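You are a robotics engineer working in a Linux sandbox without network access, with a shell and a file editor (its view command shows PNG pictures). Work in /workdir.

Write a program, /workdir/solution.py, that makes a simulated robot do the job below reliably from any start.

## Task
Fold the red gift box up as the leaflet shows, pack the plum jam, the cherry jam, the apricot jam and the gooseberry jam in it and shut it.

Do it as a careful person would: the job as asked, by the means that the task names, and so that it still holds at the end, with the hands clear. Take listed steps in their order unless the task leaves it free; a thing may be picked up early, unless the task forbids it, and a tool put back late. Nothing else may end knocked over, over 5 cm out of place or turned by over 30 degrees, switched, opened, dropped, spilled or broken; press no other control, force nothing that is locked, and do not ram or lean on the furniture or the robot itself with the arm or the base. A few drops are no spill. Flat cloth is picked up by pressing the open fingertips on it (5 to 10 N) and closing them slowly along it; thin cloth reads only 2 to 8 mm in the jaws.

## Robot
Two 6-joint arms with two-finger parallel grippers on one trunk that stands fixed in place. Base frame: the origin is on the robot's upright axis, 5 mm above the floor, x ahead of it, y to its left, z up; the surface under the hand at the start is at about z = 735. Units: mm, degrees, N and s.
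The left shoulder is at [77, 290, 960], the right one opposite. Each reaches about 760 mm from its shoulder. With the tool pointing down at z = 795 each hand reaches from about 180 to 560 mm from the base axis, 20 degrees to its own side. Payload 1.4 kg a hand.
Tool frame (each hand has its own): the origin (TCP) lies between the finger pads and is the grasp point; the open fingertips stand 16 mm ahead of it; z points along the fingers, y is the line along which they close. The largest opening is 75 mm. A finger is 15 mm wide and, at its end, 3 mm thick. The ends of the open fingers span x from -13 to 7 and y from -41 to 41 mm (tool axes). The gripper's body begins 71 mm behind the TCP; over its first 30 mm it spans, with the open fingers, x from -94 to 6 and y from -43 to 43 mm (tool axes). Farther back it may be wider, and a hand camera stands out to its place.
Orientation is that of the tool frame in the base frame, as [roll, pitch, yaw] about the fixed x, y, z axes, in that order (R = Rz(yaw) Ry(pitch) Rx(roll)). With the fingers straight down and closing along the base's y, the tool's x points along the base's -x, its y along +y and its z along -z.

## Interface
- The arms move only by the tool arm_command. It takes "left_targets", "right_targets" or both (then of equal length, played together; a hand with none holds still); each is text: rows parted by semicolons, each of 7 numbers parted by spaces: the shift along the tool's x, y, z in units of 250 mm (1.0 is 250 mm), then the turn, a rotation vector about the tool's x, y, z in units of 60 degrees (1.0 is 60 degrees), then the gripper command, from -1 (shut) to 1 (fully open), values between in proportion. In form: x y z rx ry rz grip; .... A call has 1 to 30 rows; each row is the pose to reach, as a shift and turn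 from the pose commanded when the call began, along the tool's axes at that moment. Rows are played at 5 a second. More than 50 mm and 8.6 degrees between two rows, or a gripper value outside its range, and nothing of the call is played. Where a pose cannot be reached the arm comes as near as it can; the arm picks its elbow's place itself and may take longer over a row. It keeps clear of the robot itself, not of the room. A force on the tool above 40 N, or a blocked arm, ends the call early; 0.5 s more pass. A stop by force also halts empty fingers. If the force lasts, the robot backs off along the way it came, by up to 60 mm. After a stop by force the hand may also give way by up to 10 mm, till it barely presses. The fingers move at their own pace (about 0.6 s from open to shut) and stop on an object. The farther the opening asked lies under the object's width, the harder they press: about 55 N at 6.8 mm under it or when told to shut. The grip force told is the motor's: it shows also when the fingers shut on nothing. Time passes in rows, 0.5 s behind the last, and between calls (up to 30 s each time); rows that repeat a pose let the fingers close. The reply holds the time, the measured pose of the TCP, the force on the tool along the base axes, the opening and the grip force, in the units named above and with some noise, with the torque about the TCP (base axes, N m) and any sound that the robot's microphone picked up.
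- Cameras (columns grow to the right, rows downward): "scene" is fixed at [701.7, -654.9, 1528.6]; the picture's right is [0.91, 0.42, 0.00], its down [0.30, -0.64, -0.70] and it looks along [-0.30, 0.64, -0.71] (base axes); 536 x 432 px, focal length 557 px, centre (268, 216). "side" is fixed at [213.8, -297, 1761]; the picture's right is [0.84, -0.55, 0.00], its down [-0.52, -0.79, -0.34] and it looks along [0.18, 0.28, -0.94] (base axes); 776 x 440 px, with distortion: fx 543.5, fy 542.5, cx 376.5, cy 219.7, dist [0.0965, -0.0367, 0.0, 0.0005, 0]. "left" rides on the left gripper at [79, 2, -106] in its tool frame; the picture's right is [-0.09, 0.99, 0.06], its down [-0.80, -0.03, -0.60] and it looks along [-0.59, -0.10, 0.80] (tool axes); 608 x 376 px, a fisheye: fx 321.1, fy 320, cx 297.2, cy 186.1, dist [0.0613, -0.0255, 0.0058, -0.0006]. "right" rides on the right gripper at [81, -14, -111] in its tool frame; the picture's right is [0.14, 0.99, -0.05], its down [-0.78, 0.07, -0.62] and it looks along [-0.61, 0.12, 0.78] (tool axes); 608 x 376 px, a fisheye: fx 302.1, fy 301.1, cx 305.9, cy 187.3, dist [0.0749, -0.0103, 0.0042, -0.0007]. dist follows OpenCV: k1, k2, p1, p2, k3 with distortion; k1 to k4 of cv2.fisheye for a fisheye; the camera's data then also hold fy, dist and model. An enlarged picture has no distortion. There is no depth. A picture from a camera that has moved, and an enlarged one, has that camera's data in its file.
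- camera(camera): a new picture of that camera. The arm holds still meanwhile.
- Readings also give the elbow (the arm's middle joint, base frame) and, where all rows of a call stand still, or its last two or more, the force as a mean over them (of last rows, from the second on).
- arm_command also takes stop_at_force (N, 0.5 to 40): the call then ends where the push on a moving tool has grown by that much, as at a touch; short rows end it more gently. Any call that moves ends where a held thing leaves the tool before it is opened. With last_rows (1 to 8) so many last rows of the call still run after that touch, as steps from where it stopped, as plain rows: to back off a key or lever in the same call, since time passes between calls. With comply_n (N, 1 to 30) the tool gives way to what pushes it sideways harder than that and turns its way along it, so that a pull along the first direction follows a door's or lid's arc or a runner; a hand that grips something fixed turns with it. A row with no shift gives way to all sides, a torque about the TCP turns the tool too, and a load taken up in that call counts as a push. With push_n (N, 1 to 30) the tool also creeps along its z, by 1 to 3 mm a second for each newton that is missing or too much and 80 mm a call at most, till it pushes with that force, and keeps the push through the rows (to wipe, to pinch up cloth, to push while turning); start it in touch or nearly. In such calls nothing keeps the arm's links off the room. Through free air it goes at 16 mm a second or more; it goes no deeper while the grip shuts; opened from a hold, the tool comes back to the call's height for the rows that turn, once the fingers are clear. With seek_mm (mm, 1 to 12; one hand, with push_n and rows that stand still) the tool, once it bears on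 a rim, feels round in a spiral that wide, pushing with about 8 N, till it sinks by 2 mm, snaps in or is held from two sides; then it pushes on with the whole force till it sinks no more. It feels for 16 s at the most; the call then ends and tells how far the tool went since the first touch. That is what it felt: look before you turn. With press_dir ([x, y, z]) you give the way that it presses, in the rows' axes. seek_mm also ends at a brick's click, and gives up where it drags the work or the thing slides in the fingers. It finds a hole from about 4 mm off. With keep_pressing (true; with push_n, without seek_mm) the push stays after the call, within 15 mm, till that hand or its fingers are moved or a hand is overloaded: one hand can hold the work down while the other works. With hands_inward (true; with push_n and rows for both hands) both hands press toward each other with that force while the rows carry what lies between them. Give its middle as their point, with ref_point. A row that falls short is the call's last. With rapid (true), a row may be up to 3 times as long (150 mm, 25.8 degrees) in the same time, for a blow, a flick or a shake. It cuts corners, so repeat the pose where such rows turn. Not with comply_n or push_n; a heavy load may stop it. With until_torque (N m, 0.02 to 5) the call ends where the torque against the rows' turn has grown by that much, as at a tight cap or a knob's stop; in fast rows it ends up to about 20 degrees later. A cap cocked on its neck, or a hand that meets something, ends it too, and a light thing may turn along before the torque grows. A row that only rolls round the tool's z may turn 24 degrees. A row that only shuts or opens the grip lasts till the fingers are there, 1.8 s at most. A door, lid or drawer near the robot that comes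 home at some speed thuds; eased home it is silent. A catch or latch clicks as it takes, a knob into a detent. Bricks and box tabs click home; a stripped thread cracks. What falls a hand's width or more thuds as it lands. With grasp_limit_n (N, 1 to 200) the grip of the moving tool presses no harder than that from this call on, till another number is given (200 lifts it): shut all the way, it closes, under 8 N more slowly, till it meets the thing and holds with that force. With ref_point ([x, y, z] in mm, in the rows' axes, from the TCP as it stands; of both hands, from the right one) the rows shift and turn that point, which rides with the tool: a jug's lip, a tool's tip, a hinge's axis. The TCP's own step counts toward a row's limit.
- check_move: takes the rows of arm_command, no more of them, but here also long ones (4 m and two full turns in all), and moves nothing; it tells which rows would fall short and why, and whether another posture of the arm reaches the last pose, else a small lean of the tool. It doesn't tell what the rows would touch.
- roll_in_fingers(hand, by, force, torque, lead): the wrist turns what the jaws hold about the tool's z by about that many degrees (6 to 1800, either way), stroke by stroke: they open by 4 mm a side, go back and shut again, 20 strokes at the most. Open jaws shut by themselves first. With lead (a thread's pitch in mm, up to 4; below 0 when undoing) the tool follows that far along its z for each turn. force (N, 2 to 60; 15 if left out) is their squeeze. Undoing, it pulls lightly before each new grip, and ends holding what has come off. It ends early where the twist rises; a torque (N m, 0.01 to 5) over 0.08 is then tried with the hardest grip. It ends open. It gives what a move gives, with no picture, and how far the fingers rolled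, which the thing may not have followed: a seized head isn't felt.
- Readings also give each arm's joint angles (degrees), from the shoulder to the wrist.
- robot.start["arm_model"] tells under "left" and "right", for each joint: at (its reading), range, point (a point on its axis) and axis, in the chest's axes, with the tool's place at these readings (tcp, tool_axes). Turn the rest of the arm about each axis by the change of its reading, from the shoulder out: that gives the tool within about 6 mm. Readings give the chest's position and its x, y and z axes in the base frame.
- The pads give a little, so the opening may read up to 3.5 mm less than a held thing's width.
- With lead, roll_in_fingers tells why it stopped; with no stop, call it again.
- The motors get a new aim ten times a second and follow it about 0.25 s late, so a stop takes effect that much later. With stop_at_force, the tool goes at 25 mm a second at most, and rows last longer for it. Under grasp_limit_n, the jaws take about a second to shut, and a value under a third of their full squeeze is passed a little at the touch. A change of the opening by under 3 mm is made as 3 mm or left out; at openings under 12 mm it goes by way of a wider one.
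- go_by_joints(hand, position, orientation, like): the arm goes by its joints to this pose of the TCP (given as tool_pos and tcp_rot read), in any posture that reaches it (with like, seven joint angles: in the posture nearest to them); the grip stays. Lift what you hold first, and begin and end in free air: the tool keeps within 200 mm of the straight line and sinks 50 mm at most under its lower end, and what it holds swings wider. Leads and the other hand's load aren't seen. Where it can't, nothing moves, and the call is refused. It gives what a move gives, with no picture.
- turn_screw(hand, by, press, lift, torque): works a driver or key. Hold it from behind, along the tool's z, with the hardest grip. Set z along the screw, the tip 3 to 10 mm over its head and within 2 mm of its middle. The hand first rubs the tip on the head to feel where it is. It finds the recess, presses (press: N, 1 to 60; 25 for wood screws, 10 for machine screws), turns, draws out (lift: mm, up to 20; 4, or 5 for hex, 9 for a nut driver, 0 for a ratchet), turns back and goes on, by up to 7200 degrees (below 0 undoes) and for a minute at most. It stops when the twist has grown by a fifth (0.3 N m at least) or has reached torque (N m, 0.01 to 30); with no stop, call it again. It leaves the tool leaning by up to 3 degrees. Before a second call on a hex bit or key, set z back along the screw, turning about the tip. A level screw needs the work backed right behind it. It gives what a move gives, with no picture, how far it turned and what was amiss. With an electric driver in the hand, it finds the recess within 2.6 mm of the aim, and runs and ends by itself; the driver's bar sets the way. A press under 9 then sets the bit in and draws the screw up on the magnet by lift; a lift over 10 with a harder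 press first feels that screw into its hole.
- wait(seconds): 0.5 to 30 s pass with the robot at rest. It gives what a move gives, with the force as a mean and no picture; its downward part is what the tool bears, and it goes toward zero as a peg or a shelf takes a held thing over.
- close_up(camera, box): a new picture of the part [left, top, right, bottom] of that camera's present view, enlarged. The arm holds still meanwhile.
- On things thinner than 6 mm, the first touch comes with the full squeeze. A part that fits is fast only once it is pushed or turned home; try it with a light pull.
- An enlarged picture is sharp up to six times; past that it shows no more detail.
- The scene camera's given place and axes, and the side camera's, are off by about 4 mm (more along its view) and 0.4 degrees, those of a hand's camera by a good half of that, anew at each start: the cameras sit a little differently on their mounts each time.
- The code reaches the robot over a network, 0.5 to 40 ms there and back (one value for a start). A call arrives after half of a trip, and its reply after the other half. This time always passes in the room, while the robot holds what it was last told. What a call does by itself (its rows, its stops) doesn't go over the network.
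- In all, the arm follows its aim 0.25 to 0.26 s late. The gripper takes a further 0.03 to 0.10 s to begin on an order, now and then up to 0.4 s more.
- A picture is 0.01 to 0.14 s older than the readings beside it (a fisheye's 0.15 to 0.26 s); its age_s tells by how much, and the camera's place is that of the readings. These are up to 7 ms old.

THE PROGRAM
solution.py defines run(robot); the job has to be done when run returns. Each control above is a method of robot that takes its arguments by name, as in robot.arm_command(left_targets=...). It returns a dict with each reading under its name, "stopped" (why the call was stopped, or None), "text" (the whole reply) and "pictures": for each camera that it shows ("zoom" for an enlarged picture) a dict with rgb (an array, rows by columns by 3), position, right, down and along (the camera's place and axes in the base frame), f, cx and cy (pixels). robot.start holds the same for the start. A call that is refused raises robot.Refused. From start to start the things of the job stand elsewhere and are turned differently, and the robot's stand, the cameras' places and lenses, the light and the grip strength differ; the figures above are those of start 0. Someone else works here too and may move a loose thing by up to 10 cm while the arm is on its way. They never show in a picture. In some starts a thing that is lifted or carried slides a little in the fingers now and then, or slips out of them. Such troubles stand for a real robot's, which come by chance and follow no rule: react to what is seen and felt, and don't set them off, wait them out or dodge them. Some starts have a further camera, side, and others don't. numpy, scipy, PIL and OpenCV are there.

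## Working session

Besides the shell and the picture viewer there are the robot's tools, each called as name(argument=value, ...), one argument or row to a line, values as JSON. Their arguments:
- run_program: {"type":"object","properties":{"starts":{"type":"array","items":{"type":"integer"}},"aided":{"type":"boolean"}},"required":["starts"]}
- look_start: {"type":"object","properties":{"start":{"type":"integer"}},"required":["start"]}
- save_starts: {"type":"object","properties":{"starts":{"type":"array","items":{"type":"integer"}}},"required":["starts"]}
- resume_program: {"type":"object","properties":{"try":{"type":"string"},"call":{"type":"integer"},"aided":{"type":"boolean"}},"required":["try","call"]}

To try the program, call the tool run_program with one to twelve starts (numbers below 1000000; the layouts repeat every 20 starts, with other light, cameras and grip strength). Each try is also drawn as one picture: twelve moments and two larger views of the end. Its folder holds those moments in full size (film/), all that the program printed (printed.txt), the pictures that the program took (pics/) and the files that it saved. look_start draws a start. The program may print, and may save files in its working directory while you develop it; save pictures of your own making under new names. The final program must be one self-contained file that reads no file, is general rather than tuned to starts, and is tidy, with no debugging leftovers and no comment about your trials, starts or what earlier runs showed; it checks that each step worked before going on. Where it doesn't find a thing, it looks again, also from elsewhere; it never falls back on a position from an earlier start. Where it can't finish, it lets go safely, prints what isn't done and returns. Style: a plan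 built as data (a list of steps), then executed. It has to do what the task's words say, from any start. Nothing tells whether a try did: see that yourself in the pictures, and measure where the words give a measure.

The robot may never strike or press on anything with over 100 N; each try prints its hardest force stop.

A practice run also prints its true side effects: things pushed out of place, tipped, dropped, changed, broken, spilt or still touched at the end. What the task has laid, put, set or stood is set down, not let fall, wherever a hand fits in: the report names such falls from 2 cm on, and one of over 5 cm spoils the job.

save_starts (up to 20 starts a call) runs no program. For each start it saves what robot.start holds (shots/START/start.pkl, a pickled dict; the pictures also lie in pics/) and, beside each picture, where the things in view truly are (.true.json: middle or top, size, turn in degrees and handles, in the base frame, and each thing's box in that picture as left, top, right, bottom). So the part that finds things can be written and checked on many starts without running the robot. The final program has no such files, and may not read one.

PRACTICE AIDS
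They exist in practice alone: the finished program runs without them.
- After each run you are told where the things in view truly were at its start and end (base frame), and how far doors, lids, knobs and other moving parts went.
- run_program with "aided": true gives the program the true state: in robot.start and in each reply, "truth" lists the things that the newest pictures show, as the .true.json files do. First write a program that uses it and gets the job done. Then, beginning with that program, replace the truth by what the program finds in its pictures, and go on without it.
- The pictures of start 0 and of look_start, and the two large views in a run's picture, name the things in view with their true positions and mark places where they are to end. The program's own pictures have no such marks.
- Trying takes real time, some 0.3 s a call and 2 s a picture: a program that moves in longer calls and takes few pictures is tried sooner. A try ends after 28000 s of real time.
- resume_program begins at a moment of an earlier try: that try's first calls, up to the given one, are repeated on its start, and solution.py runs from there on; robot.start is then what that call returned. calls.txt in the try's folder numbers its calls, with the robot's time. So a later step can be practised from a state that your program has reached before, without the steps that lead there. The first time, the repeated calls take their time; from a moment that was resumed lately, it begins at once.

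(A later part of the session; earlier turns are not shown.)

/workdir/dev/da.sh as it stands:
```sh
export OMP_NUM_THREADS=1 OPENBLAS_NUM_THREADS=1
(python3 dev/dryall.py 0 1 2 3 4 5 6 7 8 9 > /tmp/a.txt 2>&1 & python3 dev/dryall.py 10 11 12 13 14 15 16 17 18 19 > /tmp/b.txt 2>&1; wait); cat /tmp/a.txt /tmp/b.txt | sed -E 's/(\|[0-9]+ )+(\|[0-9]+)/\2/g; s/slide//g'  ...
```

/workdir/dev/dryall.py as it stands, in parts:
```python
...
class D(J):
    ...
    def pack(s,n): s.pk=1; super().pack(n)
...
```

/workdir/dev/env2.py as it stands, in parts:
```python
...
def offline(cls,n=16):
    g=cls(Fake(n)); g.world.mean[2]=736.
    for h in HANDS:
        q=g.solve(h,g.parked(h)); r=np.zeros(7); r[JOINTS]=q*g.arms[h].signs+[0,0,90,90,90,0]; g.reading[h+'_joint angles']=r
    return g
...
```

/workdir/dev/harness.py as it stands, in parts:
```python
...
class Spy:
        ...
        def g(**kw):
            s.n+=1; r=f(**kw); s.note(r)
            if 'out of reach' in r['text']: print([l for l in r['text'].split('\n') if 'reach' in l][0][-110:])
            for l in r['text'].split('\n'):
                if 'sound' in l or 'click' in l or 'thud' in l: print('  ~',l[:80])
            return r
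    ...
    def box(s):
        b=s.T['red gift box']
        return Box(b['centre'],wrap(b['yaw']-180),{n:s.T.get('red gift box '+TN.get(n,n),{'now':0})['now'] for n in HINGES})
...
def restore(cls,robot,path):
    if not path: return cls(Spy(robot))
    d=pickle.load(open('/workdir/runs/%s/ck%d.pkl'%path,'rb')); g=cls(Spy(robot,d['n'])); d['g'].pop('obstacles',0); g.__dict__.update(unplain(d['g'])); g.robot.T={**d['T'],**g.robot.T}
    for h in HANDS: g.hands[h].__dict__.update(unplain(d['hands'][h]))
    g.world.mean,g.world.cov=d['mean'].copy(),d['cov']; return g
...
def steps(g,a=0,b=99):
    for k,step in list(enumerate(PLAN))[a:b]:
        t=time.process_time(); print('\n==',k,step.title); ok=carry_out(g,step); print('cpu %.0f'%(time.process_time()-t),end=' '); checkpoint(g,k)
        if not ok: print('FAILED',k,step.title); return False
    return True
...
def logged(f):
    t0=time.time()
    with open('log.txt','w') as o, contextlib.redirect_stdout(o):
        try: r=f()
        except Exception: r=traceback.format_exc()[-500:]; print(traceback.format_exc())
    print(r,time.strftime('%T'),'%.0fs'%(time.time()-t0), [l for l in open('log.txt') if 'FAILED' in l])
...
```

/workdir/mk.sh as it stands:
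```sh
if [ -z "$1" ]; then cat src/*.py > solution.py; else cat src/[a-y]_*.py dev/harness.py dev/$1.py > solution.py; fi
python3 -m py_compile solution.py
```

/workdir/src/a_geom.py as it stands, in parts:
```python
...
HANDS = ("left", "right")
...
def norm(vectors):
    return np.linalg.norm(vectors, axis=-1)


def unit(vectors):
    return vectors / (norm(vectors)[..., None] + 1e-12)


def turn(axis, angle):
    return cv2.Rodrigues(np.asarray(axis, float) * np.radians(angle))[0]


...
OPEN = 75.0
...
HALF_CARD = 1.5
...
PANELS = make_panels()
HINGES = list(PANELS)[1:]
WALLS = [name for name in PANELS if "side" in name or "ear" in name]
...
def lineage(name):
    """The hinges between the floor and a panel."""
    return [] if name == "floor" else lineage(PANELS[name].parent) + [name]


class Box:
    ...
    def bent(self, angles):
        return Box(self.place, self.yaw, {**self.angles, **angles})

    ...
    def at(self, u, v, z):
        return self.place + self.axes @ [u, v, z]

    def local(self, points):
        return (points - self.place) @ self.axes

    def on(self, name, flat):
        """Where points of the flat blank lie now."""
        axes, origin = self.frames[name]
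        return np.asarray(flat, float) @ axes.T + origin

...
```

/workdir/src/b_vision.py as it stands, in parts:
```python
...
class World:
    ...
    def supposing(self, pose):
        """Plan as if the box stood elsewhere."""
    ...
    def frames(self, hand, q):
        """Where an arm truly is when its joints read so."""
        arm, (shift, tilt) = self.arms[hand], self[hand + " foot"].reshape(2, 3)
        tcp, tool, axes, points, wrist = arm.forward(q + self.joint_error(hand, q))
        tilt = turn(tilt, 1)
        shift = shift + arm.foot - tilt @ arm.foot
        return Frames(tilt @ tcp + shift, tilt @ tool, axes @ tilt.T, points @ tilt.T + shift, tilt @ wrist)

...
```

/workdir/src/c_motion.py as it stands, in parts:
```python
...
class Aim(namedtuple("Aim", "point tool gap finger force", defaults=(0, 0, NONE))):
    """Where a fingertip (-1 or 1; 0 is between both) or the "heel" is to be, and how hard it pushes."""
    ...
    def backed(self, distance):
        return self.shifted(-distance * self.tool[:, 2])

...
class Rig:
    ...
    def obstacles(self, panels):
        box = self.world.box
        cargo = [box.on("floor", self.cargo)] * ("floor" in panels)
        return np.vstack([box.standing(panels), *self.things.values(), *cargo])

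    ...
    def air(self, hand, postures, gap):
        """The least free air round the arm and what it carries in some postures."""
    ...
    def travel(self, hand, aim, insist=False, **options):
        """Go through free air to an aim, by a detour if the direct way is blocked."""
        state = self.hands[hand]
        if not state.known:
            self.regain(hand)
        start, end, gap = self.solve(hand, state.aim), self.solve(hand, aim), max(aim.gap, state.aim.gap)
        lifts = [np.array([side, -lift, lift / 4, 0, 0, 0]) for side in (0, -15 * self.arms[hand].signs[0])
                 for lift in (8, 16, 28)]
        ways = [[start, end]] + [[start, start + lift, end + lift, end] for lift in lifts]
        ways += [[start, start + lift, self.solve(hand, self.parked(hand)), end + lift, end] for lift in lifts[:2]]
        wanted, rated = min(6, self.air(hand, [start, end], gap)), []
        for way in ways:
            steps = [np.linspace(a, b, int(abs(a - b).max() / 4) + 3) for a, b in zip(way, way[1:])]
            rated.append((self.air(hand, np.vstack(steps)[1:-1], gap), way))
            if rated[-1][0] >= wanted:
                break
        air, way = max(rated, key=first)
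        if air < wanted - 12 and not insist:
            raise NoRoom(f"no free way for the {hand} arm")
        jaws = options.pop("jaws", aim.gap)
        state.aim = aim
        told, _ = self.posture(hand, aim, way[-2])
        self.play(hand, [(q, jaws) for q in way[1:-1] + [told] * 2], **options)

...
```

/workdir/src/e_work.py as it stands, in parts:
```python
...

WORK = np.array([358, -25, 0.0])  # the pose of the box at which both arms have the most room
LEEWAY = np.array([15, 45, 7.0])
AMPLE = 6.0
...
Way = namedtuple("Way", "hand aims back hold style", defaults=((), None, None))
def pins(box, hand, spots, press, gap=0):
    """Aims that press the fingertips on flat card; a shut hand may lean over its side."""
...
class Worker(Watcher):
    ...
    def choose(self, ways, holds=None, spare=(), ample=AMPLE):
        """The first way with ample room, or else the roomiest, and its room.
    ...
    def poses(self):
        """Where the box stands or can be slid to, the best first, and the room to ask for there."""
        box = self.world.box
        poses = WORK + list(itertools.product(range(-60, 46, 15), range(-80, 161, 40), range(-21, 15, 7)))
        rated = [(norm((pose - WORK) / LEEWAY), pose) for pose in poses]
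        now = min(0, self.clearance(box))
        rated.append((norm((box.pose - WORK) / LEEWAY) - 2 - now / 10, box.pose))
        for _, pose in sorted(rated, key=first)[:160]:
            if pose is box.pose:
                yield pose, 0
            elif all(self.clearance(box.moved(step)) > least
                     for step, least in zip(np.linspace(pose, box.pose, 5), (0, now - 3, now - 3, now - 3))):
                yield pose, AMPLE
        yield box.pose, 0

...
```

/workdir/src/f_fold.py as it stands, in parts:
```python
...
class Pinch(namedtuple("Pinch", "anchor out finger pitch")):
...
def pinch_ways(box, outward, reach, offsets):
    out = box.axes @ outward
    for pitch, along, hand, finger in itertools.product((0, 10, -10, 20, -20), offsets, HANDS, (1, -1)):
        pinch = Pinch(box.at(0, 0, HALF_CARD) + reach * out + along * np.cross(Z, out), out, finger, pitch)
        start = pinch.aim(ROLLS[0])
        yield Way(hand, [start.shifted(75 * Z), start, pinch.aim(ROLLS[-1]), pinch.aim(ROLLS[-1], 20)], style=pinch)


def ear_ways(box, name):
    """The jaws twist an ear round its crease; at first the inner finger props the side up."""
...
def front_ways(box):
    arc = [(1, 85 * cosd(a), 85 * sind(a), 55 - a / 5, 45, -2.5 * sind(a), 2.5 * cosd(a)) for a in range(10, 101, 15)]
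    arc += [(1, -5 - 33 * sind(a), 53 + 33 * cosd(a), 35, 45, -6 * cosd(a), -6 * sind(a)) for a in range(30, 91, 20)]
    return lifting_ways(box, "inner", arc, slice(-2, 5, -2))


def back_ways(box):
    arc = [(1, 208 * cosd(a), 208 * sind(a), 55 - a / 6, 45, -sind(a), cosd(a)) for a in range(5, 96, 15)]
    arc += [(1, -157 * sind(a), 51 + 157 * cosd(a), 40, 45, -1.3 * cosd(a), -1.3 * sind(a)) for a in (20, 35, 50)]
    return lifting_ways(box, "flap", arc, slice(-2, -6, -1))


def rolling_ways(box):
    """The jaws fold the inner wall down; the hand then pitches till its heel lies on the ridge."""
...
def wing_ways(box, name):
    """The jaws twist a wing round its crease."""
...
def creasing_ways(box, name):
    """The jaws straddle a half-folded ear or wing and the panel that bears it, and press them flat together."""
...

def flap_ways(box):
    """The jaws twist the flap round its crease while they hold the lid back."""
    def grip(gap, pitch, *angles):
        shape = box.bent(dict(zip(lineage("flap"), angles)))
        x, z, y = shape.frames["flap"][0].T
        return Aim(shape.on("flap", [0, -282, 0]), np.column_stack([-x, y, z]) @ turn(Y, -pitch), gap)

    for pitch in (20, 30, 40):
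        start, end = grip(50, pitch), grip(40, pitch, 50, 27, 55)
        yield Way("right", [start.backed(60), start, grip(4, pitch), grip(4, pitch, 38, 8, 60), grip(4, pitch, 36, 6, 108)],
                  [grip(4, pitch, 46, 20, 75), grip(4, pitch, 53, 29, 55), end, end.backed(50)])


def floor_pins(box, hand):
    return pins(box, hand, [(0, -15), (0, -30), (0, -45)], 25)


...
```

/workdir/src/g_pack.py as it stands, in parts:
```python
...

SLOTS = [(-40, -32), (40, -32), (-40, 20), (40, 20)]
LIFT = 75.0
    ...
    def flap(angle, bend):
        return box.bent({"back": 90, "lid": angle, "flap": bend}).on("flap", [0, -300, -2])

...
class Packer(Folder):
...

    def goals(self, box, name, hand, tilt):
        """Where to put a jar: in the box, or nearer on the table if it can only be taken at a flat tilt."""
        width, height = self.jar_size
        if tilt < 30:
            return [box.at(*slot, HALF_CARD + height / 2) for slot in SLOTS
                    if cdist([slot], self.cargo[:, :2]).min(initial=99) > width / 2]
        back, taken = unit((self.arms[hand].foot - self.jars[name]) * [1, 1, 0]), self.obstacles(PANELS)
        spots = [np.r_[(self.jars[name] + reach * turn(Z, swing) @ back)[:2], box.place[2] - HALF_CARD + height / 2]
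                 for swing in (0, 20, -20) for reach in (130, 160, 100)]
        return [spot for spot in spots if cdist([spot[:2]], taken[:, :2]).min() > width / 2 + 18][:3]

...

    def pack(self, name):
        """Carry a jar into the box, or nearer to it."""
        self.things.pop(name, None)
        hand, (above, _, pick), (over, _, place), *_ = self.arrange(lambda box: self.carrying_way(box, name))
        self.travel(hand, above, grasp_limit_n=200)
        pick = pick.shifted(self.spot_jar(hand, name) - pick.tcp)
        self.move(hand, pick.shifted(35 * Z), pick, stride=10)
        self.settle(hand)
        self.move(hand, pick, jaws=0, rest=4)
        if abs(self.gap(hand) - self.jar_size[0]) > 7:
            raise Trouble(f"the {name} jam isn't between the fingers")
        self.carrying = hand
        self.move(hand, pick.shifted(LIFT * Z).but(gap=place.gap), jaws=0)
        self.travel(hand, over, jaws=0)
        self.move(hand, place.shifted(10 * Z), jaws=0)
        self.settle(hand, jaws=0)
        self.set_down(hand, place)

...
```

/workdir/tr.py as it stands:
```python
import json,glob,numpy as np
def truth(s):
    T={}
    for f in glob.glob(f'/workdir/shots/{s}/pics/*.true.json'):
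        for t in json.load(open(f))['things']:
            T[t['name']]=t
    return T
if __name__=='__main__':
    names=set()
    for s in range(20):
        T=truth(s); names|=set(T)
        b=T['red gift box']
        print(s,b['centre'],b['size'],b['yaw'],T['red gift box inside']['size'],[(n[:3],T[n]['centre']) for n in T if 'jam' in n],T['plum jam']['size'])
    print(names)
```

resume_program(
  try="067_start9",
  call=66,
  aided=true,
)

```text
start 9: the program crashed; ended at 90 s after 0 calls; force stops 0; side effects: none; picture: runs/068_start9/film.png
truly, at the start (base frame, mm): red gift box middle [355.0, -14.0, 748.0], turned 133.0 degrees; plum jam middle [538.0, -191.0, 776.0], turned -179.0 degrees; red gift box inside top [353.0, -16.0, 749.0], turned 133.0 degrees; cherry jam middle [535.0, -124.0, 776.0], turned 28.0 degrees; apricot jam middle [494.0, -259.0, 776.0], turned -74.0 degrees; gooseberry jam middle [559.0, -54.0, 776.0], turned -47.0 degrees; red gift box left lid wing middle [281.0, -231.0, 748.0], turned to 0.0 degrees (shut 90.0, open 0.0); red gift box left back ear middle [361.0, -169.0, 748.0], turned to 0.0 degrees (shut 90.0, open 0.0); red gift box lid middle [210.0, -151.0, 748.0], turned to -0.0 degrees (shut 90.0, open 0.0); red gift box right side middle [274.0, 71.0, 748.0], turned to 0.0 degrees (shut 90.0, open 0.0); red gift box right back ear middle [200.0, 1.0, 748.0], turned to 0.0 degrees (shut 90.0, open 0.0); red gift box back wall middle [280.0, -85.0, 748.0], turned to -0.0 degrees (shut 90.0, open 0.0); red gift box lid flap middle [142.0, -215.0, 748.0], turned to 0.0 degrees (shut 90.0, open 0.0); red gift box left side middle [435.0, -100.0, 748.0], turned to -0.0 degrees (shut 90.0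, open 0.0); red gift box right front ear middle [349.0, 141.0, 748.0], turned to -0.0 degrees (shut 90.0, open 0.0); red gift box front wall middle [429.0, 56.0, 748.0], turned to -0.0 degrees (shut 90.0, open 0.0)
truly, at the end (base frame, mm): red gift box middle [355.0, -14.0, 748.0], turned 133.0 degrees; plum jam middle [538.0, -191.0, 776.0], turned -179.0 degrees; red gift box inside top [353.0, -16.0, 749.0], turned 133.0 degrees; cherry jam middle [535.0, -124.0, 776.0], turned 28.0 degrees; apricot jam middle [494.0, -259.0, 776.0], turned -74.0 degrees; gooseberry jam middle [559.0, -54.0, 776.0], turned -47.0 degrees; red gift box left lid wing middle [281.0, -231.0, 748.0], turned to 0.0 degrees (shut 90.0, open 0.0); red gift box lid flap middle [142.0, -215.0, 748.0], turned to 0.0 degrees (shut 90.0, open 0.0); red gift box left back ear middle [361.0, -169.0, 748.0], turned to 0.0 degrees (shut 90.0, open 0.0); red gift box lid middle [210.0, -151.0, 748.0], turned to -0.0 degrees (shut 90.0, open 0.0); red gift box right front ear middle [349.0, 141.0, 748.0], turned to -0.0 degrees (shut 90.0, open 0.0); red gift box back wall middle [280.0, -85.0, 748.0], turned to -0.0 degrees (shut 90.0, open 0.0); jam board middle [536.0, -163.0, 751.0], turned -107.0 degrees; red gift box left side middle [435.0, -100.0, 748.0], turned to -0.0 degrees (shut 90.0, open 0.0); red gift box right side middle [274.0, 71.0, 748.0], turned to 0.0 degrees (shut 90.0, open 0.0); red gift box inner wall middle [471.0, 95.0, 748.0], turned to -0.0 degrees (shut 90.0, open 0.0)
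truly, parts that move: red gift box left lid wing turns from 90 (shut) to 0 (open) degrees: 0 at the start, 0 to 0 on the way, 0 at the end; red gift box left back ear turns from 90 (shut) to 0 (open) degrees: 0 at the start, 0 to 0 on the way, 0 at the end; red gift box lid turns from 90 (shut) to 0 (open) degrees: -0 at the start, -0 to -0 on the way, -0 at the end; red gift box right side turns from 90 (shut) to 0 (open) degrees: 0 at the start, 0 to 0 on the way, 0 at the end; red gift box right back ear turns from 90 (shut) to 0 (open) degrees: 0 at the start, 0 to 0 on the way, 0 at the end; red gift box back wall turns from 90 (shut) to 0 (open) degrees: -0 at the start, -0 to -0 on the way, -0 at the end; red gift box lid flap turns from 90 (shut) to 0 (open) degrees: 0 at the start, 0 to 0 on the way, 0 at the end; red gift box left side turns from 90 (shut) to 0 (open) degrees: -0 at the start, -0 to -0 on the way, -0 at the end
Traceback (most recent call last):
  File "solution.py", line 1683, in run
    c=pick_ck(robot,*CK); g=restore(J,robot,c); logged(lambda: steps(g,CK.get(c,0)))
  File "solution.py", line 1680, in pick_ck
    return min(cks,key=lambda c:abs(pickle.load(open('/workdir/runs/%s/ck%d.pkl'%c,'rb'))['reading']['t']-robot.start['t']))
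  File "solution.py", line 1680, in <lambda>
    return min(cks,key=lambda c:abs(pickle.load(open('/workdir/runs/%s/ck%d.pkl'%c,'rb'))['reading']['t']-robot.start['t']))
                                    ~~~~~~~~~~~~~~~~~~~~~~~~~~~~~~~~~~~~~~~~~~~~~~~~~~~~~^^^^^^^^^^^
KeyError: 'reading'
```

resume_program(
  try="067_start15",
  call=562,
  aided=true,
)

```text
start 15: the program crashed; ended at 1052 s after 0 calls; force stops 0; side effects: none; picture: runs/069_start15/film.png
truly, at the start (base frame, mm): red gift box middle [425.0, 3.0, 733.0], turned 177.0 degrees; plum jam middle [651.0, -5.0, 760.0], turned 67.0 degrees; red gift box inside top [425.0, 1.0, 735.0], turned 177.0 degrees; cherry jam middle [626.0, -93.0, 760.0], turned -158.0 degrees; apricot jam middle [653.0, 79.0, 760.0], turned 142.0 degrees; gooseberry jam middle [634.0, -163.0, 760.0], turned -135.0 degrees; red gift box right lid wing middle [307.0, -193.0, 733.0], turned to 0.0 degrees (shut 90.0, open 0.0); red gift box lid middle [414.0, -196.0, 733.0], turned to 0.0 degrees (shut 90.0, open 0.0); red gift box right front ear middle [314.0, 112.0, 733.0], turned to -0.0 degrees (shut 90.0, open 0.0); red gift box wall top middle [432.0, 134.0, 733.0], turned to -0.0 degrees (shut 90.0, open 0.0); red gift box inner wall middle [434.0, 162.0, 733.0], turned to -0.0 degrees (shut 90.0, open 0.0); red gift box front wall middle [431.0, 105.0, 733.0], turned to -0.0 degrees (shut 90.0, open 0.0); red gift box right back ear middle [302.0, -92.0, 733.0], turned to 0.0 degrees (shut 90.0, open 0.0); red gift box back wall middle [419.0, -99.0, 733.0], turned to -0.0 degrees (shut 90.0, open 0.0); red gift box lid flap middle [408.0, -288.0, 733.0], turned to 0.0 degrees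 (shut 90.0, open 0.0); red gift box right side middle [308.0, 9.0, 733.0], turned to 0.0 degrees (shut 90.0, open 0.0)
truly, at the end (base frame, mm): red gift box middle [354.0, -14.0, 733.0], turned 176.0 degrees; plum jam middle [651.0, -5.0, 760.0], turned 67.0 degrees; red gift box inside top [354.0, -16.0, 735.0], turned 176.0 degrees; cherry jam middle [626.0, -93.0, 760.0], turned -158.0 degrees; apricot jam middle [653.0, 79.0, 760.0], turned 142.0 degrees; gooseberry jam middle [634.0, -163.0, 760.0], turned -135.0 degrees; red gift box lid flap middle [332.0, -305.0, 733.0], turned to 0.0 degrees (shut 90.0, open 0.0); red gift box lid middle [339.0, -213.0, 733.0], turned to 0.0 degrees (shut 90.0, open 0.0); red gift box right lid wing middle [232.0, -208.0, 733.0], turned to 0.1 degrees (shut 90.0, open 0.0); red gift box left lid wing middle [445.0, -224.0, 733.0], turned to 0.1 degrees (shut 90.0, open 0.0); red gift box back wall middle [346.0, -116.0, 733.0], turned to -0.0 degrees (shut 90.0, open 0.0); red gift box right back ear middle [286.0, -78.0, 759.0], turned to 99.1 degrees (shut 90.0, open 0.0); red gift box wall top middle [360.0, 59.0, 784.0], turned to 92.7 degrees (shut 90.0, open 0.0); red gift box left back ear middle [412.0, -87.0, 759.0], turned to 99.6 degrees (shut 90.0, open 0.0); red gift box right front ear middle [297.0, 64.0, 759.0], turned to 89.6 degrees (shut 90.0, open 0.0); red gift box front wall middle [360.0, 62.0, 759.0], turned to 89.5 degrees (shut 90.0, open 0.0)
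truly, parts that move: red gift box right lid wing turns from 90 (shut) to 0 (open) degrees: 0 at the start, 0 to 0.1 on the way, 0.1 at the end; red gift box lid turns from 90 (shut) to 0 (open) degrees: 0 at the start, -0.1 to 0.5 on the way, 0 at the end; red gift box right front ear turns from 90 (shut) to 0 (open) degrees: -0 at the start, -26.4 to 141.1 on the way, 89.6 at the end; red gift box wall top turns from 90 (shut) to 0 (open) degrees: -0 at the start, -0.2 to 92.8 on the way, 92.7 at the end; red gift box inner wall turns from 90 (shut) to 0 (open) degrees: -0 at the start, -0 to 111.4 on the way, 86.4 at the end; red gift box front wall turns from 90 (shut) to 0 (open) degrees: -0 at the start, -1.4 to 91.2 on the way, 89.5 at the end; red gift box right back ear turns from 90 (shut) to 0 (open) degrees: 0 at the start, -26.8 to 172 on the way, 99.1 at the end; red gift box back wall turns from 90 (shut) to 0 (open) degrees: -0 at the start, -0.7 to 0.4 on the way, -0 at the end
Traceback (most recent call last):
  File "solution.py", line 1683, in run
    c=pick_ck(robot,*CK); g=restore(J,robot,c); logged(lambda: steps(g,CK.get(c,0)))
  File "solution.py", line 1680, in pick_ck
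    return min(cks,key=lambda c:abs(pickle.load(open('/workdir/runs/%s/ck%d.pkl'%c,'rb'))['reading']['t']-robot.start['t']))
  File "solution.py", line 1680, in <lambda>
    return min(cks,key=lambda c:abs(pickle.load(open('/workdir/runs/%s/ck%d.pkl'%c,'rb'))['reading']['t']-robot.start['t']))
                                    ~~~~~~~~~~~~~~~~~~~~~~~~~~~~~~~~~~~~~~~~~~~~~~~~~~~~~^^^^^^^^^^^
KeyError: 'reading'
```

```bash
cd /workdir && sed -i "s/'rb'))\['reading'\]\['t'\]/'rb'))['g']['reading']['t']/" dev/harness.py && cat > dev/an33.py <<'E'
import sys; sys.argv=['',9]; exec(open('/workdir/dev/dryall.py').read())
try: g.carrying=None; g.pack('plum')
except NoRoom as e:
    tb=e.__traceback__
    while tb.tb_next: print(tb.tb_lineno); tb=tb.tb_next
    L=tb.tb_frame.f_locals; h=L['hand']; gap=L['gap']; print(L['start'],L['end'],L['wanted'],g.world.box.local(L['aim'].tcp),L['aim'].tool[:,2])
    for r,postures in L['rated'][:4]:
        way = np.vstack([np.linspace(a, b, int(abs(a - b).max() / 8) + 3)[1:] for a, b in zip(postures, postures[1:])])
        print(round(r),[int(g.air(h,[q],gap)) for q in way])
E
python3 dev/an33.py
```

```text
9 9s |0 |1 |2 slide(358,15,-7) |3 r5 |4 |5 |6 |7 |8 |9 |10 |11 |12 |13 |14 |15 slide(358,-25,0) |16 no free way for the right arm FAIL
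2
24
81
[ -3.7  18.8  24.4 -58.4  -0.   -0. ] [-43.3  20.4  21.4 -57.    0.   -0. ] 6 [-40.  -32.   97.5] [ 0.2  0.2 -1. ]
-33 [-21, -16, -35, -9, 6, 18]
-33 [22, 20, 21, -8, -24, -23, -18, 5, 26, 25, 25, 18]
-31 [22, 21, 26, 29, 6, -25, -12, -12, 5, 23, 28, 26, 25, 18]
-23 [21, 25, 29, 29, 29, 16, -6, -23, 1, 23, 29, 29, 24, 27, 25, 18]
```

```bash
cd /workdir && python3 - <<'E'
p='src/c_motion.py'; s=open(p).read()
s=s.replace('''        lifts = [np.array([side, -lift, lift / 4, 0, 0, 0]) for side in (0, -15 * self.arms[hand].signs[0])
                 for lift in (8, 16, 28)]''','''        lifts = [np.array([side, *lift, 0, 0, 0]) for side in (0, -15 * self.arms[hand].signs[0])
                 for lift in ((-8, 2), (-16, 4), (-12, -10), (-28, 7), (-22, -20), (-38, -15))]''')
open(p,'w').write(s)
E
sh dev/da.sh | grep FAIL; cat > dev/an36.py <<'E'
exec(open('/workdir/dev/env2.py').read())
g=offline(Packer); g.things={'x':np.array([[900.,0,740]])}
S0={}; S1={'left side':87}; S2={**S1,'right side':87}; S3={**S2,**{n:80 for n in WALLS if 'ear' in n},'inner':11}; S4={**S3,'front':52,'top':32,'inner':21}; S5={**S3,'front':90,'top':90,'inner':90}; S6={**S5,'back':45,'lid':24,'flap':15}; S7={**S6,'left wing':60,'right wing':60}; S8={**S6,'left wing':95,'right wing':95}
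def ear(n): spots=[(0,-v*PANELS[n].out[1]) for v in(130,160)]; return lambda b:g.choose(ear_ways(b,n),lambda b,h:pins(b,h,spots,22,70))
P={'far':(S0,lambda b:g.choose(pinch_ways(b,X,74,(0,25,-25,50,-50)))),'near':(S1,lambda b:g.choose(pinch_ways(b,-X,74,(0,25,-25,50,-50)))),
 **{''.join(w[0] for w in n.split()):(S2,ear(n)) for n in WALLS if 'ear' in n},
 'front':(S3,lambda b:g.choose(front_ways(b),floor_pins)),'roll':(S4,lambda b:g.choose(rolling_ways(b),floor_pins)),
 'cr':(S5,lambda b:g.choose(creasing_ways(b,'right back ear'),ridge_pins)),'back':({**S5,'flap':20},lambda b:g.choose(back_ways(b),ridge_pins)),
 'lw':(S6,lambda b:g.choose(wing_ways(b,'left wing'),ridge_pins)),'rw':(S6,lambda b:g.choose(wing_ways(b,'right wing'),ridge_pins)),
 'clw':(S7,lambda b:g.choose(creasing_ways(b,'left wing'),ridge_pins)),'crw':(S7,lambda b:g.choose(creasing_ways(b,'right wing'),ridge_pins)),
 'flap':(S8,lambda b:g.choose(flap_ways(b),ridge_pins)),'shut':({**S8,'flap':50},g.shutting_way)}
import multiprocessing
def job(n):
    S,f=P[n]; out=''
    for k in HINGES: g.world.mean[g.world.slot[k]]=S.get(k,0)
    for y in(-85,-25,35,95):
        for yaw in(-12,-6,0,6):
            for x in(330,345,360,375,390):
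                with g.world.supposing(np.array([x,y,yaw])) as b: r=f(b)[0]; out+='#' if r>6 else '+' if r>0 else '.'
            out+=' '
        out+='| '
    return '%-6s'%n+out
print('y=-85,-25,35,95 / yaw -12,-6,0,6 / x 330..390')
for l in multiprocessing.Pool(2).map(job,sys.argv[1:] or P,1): print(l)
E
time OMP_NUM_THREADS=1 python3 dev/an36.py
```

```text
2 14s |2 (358,-25,0) |3 (358,-25,-7) |9 l2 |13 r4 |15 r3 |19 (358,15,0) FAIL
10 14s |2 (358,-25,0) |3 (358,-25,-7) |9 l1 |13 r4 |15 r3 |16 l5 |19 r2 FAIL
17 20s |2 (328,15,-7) |3 (343,55,-14) |7 r5 |12 r1 |14 r2 |15 (358,55,7) |16 (328,15,-7) |17 r4 |19 the arms have no room for it FAIL
y=-85,-25,35,95 / yaw -12,-6,0,6 / x 330..390
far   ##### ##### ##### ##### | ##### ##### ##### ##### | ##### ##### ##### ##### | ##### ##### ##### ##### | 
near  .+### ..### ..+## ..### | .+### ..### ..+## ..### | .#### ..### ..+## ..### | .#### ..### ..+## ..### | 
lfe   #.... ##... ###.. ####. | ####. ##### ##### ##### | ##### ##### ##### ##### | ##### ##### ##### ##### | 
lbe   ##### ##### ##### ##### | ##### ##### ##### ##### | ##### ##### ##### ##### | ##### ####. ##+.. #+... | 
rfe   ##### ##### ##### +#### | ##### ##### ##### +#### | ##### ##### ##### +#### | ##### ##### ##### +#### | 
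rbe   .#### +#### ##### ##### | .#### +#### ##### ##### | .#### +#### ##### ##### | .#### +#### ##### ##### | 
front ##### ##### ##### ##### | ##### ##### ##### ##### | ##### ##### ##### ##### | ##### ##### ##### ##### | 
roll  ..... +.... .+... ..++. | #+... ###.. .###+ ..### | ###+. ####+ .#### .+### | ##### ##### +#### .+### | 
cr    .#### +#### +#### +#### | .#### +#### +#### +#### | .#### +#### +#### +#### | .#### +#### +#### +#### | 
back  ##### ##### ##### ##++. | +#### ##### ##### ##### | +#### ##### ##### ##### | +#### ##### ##### ##### | 
lw    ##### ###+. ..... ..... | ##### ##### ##+.. +.... | ##### ##### ###.. +.... | ##### ####+ ##+.. +.... | 
rw    ..### .#+++ ..... ..... | .+### +#### ##### +.... | .+### +#### ##### ##### | .+### +#### ##### ##### | 
clw   ####+ #+... ..... ..... | ##### ###.. +.... ..... | ##### ###+. #.... ..... | ##### ###.. +.... ..... | 
crw   ..### .#### ##### ##### | ++### +#### ##### ##### | ++### +#### ##### ##### | +#### +#### ##### ##### | 
flap  ..++# ##### ##### ##### | ..... ..+## +#### ##### | ..... ..... .+### ##### | ..... ..... ..... .++## | 
shut  ..##+ ##### ##++. ..... | ..### ##### ##### ####+ | ..### ##### ##### ##### | ..### ##### ##### ##### | 
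real	1m11.234s
user	2m18.304s
sys	0m0.081s
```

```bash
cd /workdir && python3 - <<'E'
p='src/f_fold.py'; s=open(p).read()
a=s.index('def flap_ways('); b=s.index('def floor_pins(')
s=s[:a]+'''def flap_ways(box):
    """The jaws twist the flap round its crease while they hold the lid back."""
    # The opening, and the angles of the back wall, the lid and the flap.
    keys = [(50,), (4,), (4, 38, 8, 60), (4, 36, 6, 108), (4, 44, 18, 75), (4, 50, 26, 55), (40, 48, 26, 53)]
    for u, pitch in itertools.product((0, 30, -30), (20, 30, 40)):
        aims = []
        for gap, *angles in keys:
            shape = box.bent(dict(zip(lineage("flap"), angles)))
            x, z, y = shape.frames["flap"][0].T
            aims.append(Aim(shape.on("flap", [u, -282, 0]), np.column_stack([-x, y, z]) @ turn(Y, -pitch), gap))
        yield Way("right", [aims[0].backed(60), *aims[:4]], [*aims[4:], aims[-1].backed(50)])


'''+s[b:]
open(p,'w').write(s)
p='src/e_work.py'; s=open(p).read()
s=s.replace('[358, -25, 0.0]','[361, -15, -6.0]').replace('range(-21, 15, 7)','range(-12, 13, 6)').replace('range(-60, 46, 15)','range(-60, 31, 15)')
open(p,'w').write(s)
E
OMP_NUM_THREADS=1 python3 dev/an36.py flap; cat > dev/an33.py <<'E'
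import sys; sys.argv=['',sys.argv[1]]; exec(open('/workdir/dev/dryall.py').read())
print(o.getvalue()); box=g.world.box; name='gooseberry'; g.things.pop(name,0); print({n:box.local(c) for n,c in g.jars.items()})
for tilt, hand in itertools.product((15, 25, 33), HANDS):
    print(tilt,hand,g.grip(hand,tilt,g.jars[name],OPEN,range(-30,31,15))[0],[(box.local(q),g.grip(hand,tilt,q,53,range(-120,121,20))[0]) for q in g.goals(box,name,hand,tilt)])
E
sh dev/da.sh
```

```text
y=-85,-25,35,95 / yaw -12,-6,0,6 / x 330..390
flap  ##### ##### ##### ##### | .+### ##### ##### ##### | ..... +#### ##### ##### | ..... ..... +++## ##### | 
0 11s |2 (346,-15,-6) |3 (361,-15,-12) |9 l0 |20
1 11s |2 (331,-15,-6) |3 (361,-15,-12) |4 l2 |9 (361,25,-6) |20
2 11s |2 (361,-15,-6) |9 l4 |13 r1 |19 r1 FAIL
3 14s |3 (346,25,-12) |14 r0 (361,-15,-6) |16 r3 |20
4 10s |2 (346,-15,-6) |3 (361,-15,-6) |20
5 11s |2 (361,-15,-6) |13 r4 |16 r3 |20
6 12s |2 (361,-15,-6) |17 r4 |20
7 10s |2 (361,-15,-6) |9 l3 |13 (361,-15,-12) |18 l3 |20
8 11s |2 (361,-15,-6) |9 l5 |13 r3 |16 r4 r5 |20
9 12s |2 (361,-15,-12) |9 (361,25,-6) |13 r3 |19 l5 FAIL
10 12s |2 (361,-15,-6) |9 l4 |13 r0 |16 l5 |19 (361,-55,-6) FAIL
11 16s |2 (331,-95,0) |3 (361,-95,6) |9 l2 |12 (346,-15,-6) |20
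12 15s |2 (346,-55,-6) |3 (361,65,-6) |10 (361,-15,-6) |13 r2 |20
13 11s |2 (361,-15,-6) |9 l3 |13 r0 |20
14 15s |2 (331,-55,6) |3 (361,-15,6) |13 (361,-15,-6) |18 l4 |20
15 12s |2 (361,-15,-6) |17 r5 r3 |20
16 12s |9 (361,-15,-6) |19 r1 |20
17 22s |2 (331,65,-18) |3 l4 |7 (361,65,-18) |12 (316,-15,-6) |14 r2 |15 r5 |17 r4 |19 the arms have no room for it FAIL
18 11s |2 (361,-15,-6) |16 l3 |20
19 11s |2 (331,-15,-6) |3 (361,-15,-12) |9 (346,-15,-6) |19 r1 |20
```

```bash
cd /workdir && python3 dev/an33.py 2 | tail -12 | cut -c1-250; python3 dev/an33.py 17 | tail -7 | cut -c1-250
```

```text
gooseberry [312.5 -93.8  28. ] 0
gooseberry [ 191. -140.   20.] 0
gooseberry [  92.6 -224.9   20. ] 0
gooseberry [ -33.6 -256.3   20. ] 0

{'plum': array([ 40., -32.,  23.]), 'cherry': array([-40.,  20.,  23.]), 'apricot': array([40., 20., 23.]), 'gooseberry': array([ -33.6, -256.3,   20. ])}
15 left 0 [(array([-40., -32.,  23.]), np.float64(6.285273047337661))]
15 right 0 [(array([-40., -32.,  23.]), np.float64(3.5040230545934747))]
25 left 0 [(array([-40., -32.,  23.]), np.float64(9.149485300426896))]
25 right 1.3137373375621166 [(array([-40., -32.,  23.]), np.float64(4.002379765140628))]
33 left 0 [(array([-131.8, -171.1,   20. ]), 0), (array([-154.4, -151.4,   20. ]), 0)]
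33 right 0 [(array([-159.8, -287.6,   20. ]), 0), (array([-188.9, -294.9,   20. ]), 0), (array([-130.6, -280.4,   20. ]), 0)]
{'plum': array([-40. ,  20. ,  22.5]), 'cherry': array([ 40. , -32. ,  22.5]), 'apricot': array([40. , 20. , 22.5]), 'gooseberry': array([ -33.8, -308.4,   19.5])}
15 left 0 [(array([-40. , -32. ,  22.5]), np.float64(6.477909055743197))]
15 right 0 [(array([-40. , -32. ,  22.5]), np.float64(1.341179924154202))]
25 left 0 [(array([-40. , -32. ,  22.5]), np.float64(12.656134083354072))]
25 right 0 [(array([-40. , -32. ,  22.5]), 0)]
33 left 0 [(array([ -73. , -216.4,   19.5]), 0), (array([-122.6, -213.5,   19.5]), 0), (array([-143.1, -191.6,   19.5]), 0)]
33 right 0 [(array([-163.8, -309.6,   19.5]), 0), (array([-193.8, -309.9,   19.5]), 0), (array([-133.8, -309.4,   19.5]), 0)]
```

```bash
cd /workdir && cat > dev/an37.py <<'E'
exec(open('/workdir/dev/env2.py').read())
g=offline(Packer); g.things={'x':np.array([[900.,0,740]])}
S={**{n:90 for n in HINGES},'back':44,'lid':25,'flap':49,'left wing':96,'right wing':96,'left back ear':98,'right back ear':98}
for k in HINGES: g.world.mean[g.world.slot[k]]=S[k]
for pose in((361,-15,-6),(361,-55,-6),(346,25,-6)):
  with g.world.supposing(np.array(pose)) as b:
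    for v in(25,15,-20,-30,-40):
        print('%4d'%v,' | '.join(' '.join('%2d'%g.grip(h,t,b.at(u,v,23),53,range(-120,121,20))[0] for u in(-48,-38,-28,28,38,48)) for h in HANDS for t in(15,25,33)))
    print()
E
python3 dev/an37.py
```

```text
  25  7 14 13 19 14  5 |  7 13 13 14 13  8 |  4 11 12 14  9 10 |  6 12 15 17 11  6 |  8 13 14 13 12  8 |  8  8 11 11  9 10
  15 11 13 13 13 14 13 |  7 13 14 21 14 12 |  9 13 12 17 14 10 | 11 12 12 12 12 13 | 11 15 15 13 15 12 | 10  9 12 12 10  9
 -20 10 12 15 15 12 10 |  7 12 15 19 12 10 |  8 15 12 13 13  8 | 10 14 21 14 13  9 |  9 11 15 14 15 11 |  2  9 13 11 10  8
 -30  6 10 12 13 11  4 |  7 12 13 14 14  6 |  7 16 13 18 11  6 |  7  8 16 19 12  5 |  4  6 13 12 13  6 |  2  7  9 11  7  6
 -40  3  6 12  5  6  3 |  7 12 13 15 15  6 |  8  8  8 12 11  3 |  3  6 11 12  8  2 |  3  3 10 13 13  5 |  0  6  4 11  8  2

  25  5 14 15 21 14  7 |  7 13 14 17 13  9 |  6  9 13 12 11  7 |  5 10 17 14 12  5 |  8 12 13 14 13  8 | 10  8 11 11  8  8
  15 11 14 14 19 12 11 |  8 15 13 13 12 13 |  7 15 12 19 11  9 | 10 13 13 14 14 11 | 10 16 13 13 14 13 |  9 13 12 11 10  9
 -20 11 12 13 17 13 11 |  8 16 13 21 14 10 | 12 17 12 16 16  8 | 11 13 19 14 12 11 |  7 12 13 15 12 10 |  2  8 14 10 11  8
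 -30  7  8 17 11 11  4 |  7 12 12 15 15  6 |  9 14 13 17  9  8 |  6 11 14 13 12  4 |  4  8 10 14 15  6 |  2  7  8 10  8  8
 -40  3  6 12  4  5  3 |  7 11 14 13 14  6 |  6  9  8 12  9  4 |  2  6  9  9  8  4 |  2  5  8 15 15  6 |  2  7  4 10  9  4

  25  8 13 15 17 13  5 |  7 12 14 16 12  8 |  4 11 13 12  8  9 |  7 13 12 16  9  6 |  9 12 12 14 14  7 |  9 12 11 12 12  9
  15  7 13 14 14 12 12 |  7 12 12 13 12 12 |  9 11 19 15 14 10 |  9 13 13 14 12 12 | 14 15 13 17 16 14 |  6  7  6 13 12 10
 -20  6 12 13 13 12  9 |  8 14 12 18 15 12 |  9 14 12 12 13  9 |  7 12 18 12 12 11 |  8  9 11 13 14 14 |  6  8 11 12  8 10
 -30  5  9 16 11 10  5 |  7 12 12 13 13  6 |  7 14 12 18 13  6 |  5  7 16 17  9  6 |  5  6  5 17 11  6 |  1  6  7 11  5  7
 -40  4  5 13  8  4  3 |  7 12 15 14 14  6 |  7  9 10 11 11  4 |  0  5 13 12  6  4 |  2  2  3 13 12  4 |  2  2  4 11  6  2
```

```bash
cd /workdir && python3 - <<'E'
p='src/g_pack.py'; s=open(p).read()
s=s.replace('[(-40, -32), (40, -32), (-40, 20), (40, 20)]','[(-31, -29), (33, -29), (-35, 25), (35, 25)]')
a=s.index('    def goals('); b=s.index('    def pack(')
s=s[:a]+'''    def free_slots(self, box):
        return [box.at(*slot, HALF_CARD + self.jar_size[1] / 2) for slot in SLOTS
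                if cdist([slot], self.cargo[:, :2]).min(initial=99) > self.jar_size[0] / 2]

    def nearer_spots(self, box, centre, hand):
        """Free spots on the table from which a jar at the end of a hand's reach is easier to take."""
        (width, height), back = self.jar_size, (self.arms[hand].foot - centre) * [1, 1, 0]
        spots = [np.r_[(centre + reach * turn(Z, swing) @ unit(back))[:2], box.place[2] - HALF_CARD + height / 2]
                 for swing in (0, 20, -20) for reach in (130, 160, 100) if norm(back) - reach > 400]
        taken = self.obstacles(PANELS)[:, :2]
        return [spot for spot in spots if cdist([spot[:2]], taken).min() > width / 2 + 18][:3]

    def carrying_way(self, box, centre):
        """The way to carry a jar into the box or, failing that, nearer to it, and its room."""
        picks = [(tilt, *self.grip(hand, tilt, centre, OPEN, range(-30, 31, 15)))
                 for tilt in (15, 25, 33, 40, 47) for hand in HANDS]
        most, best = 0, None
        for direct, (tilt, room, pick) in itertools.product((True, False), picks):
            if not pick or direct and tilt > 35:
                continue
            for goal in self.free_slots(box) if direct else self.nearer_spots(box, centre, pick.hand):
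                if room > most and most <= AMPLE + 2 * direct:
                    there, place = self.grip(pick.hand, tilt, goal, self.jar_size[0] + 10, range(-120, 121, 15))
                    if there > most:
                        most, best = min(room, there), pick._replace(back=place.aims)
        return most - 1, best

'''+s[b:]
s=s.replace('self.carrying_way(box, name))','self.carrying_way(box, self.jars[name]))')
s=s.replace('''                if cdist([slot], self.cargo[:, :2]).min(initial=99) > self.jar_size[0] / 2]''','''                if np.sum(norm(self.cargo[:, :2] - slot) < 32) < 8]''')
open(p,'w').write(s)
E
sh dev/da.sh | sed -E 's/^([0-9]+ [0-9]+s) .*\|1[0-5] /\1 /' | grep -E '\|1[6-9]'; cat > dev/x7.py <<'E'
def run(robot):
    g=restore(J,robot,None); logged(lambda: steps(g))
E
sh mk.sh x7
```

```text
3 14s r0 (361,-15,-6) |16 r4 |20
5 11s r4 |16 r4 |20
6 11s |2 (361,-15,-6) |17 r5 |20
8 12s r3 |16 r5 |19 r5 |20
10 11s r0 |16 r5 |20
14 14s (361,-15,-6) |18 l2 |20
15 12s |2 (361,-15,-6) |17 r5 r4 |20
17 17s r5 |17 r5 |20 (361,65,-12)
```

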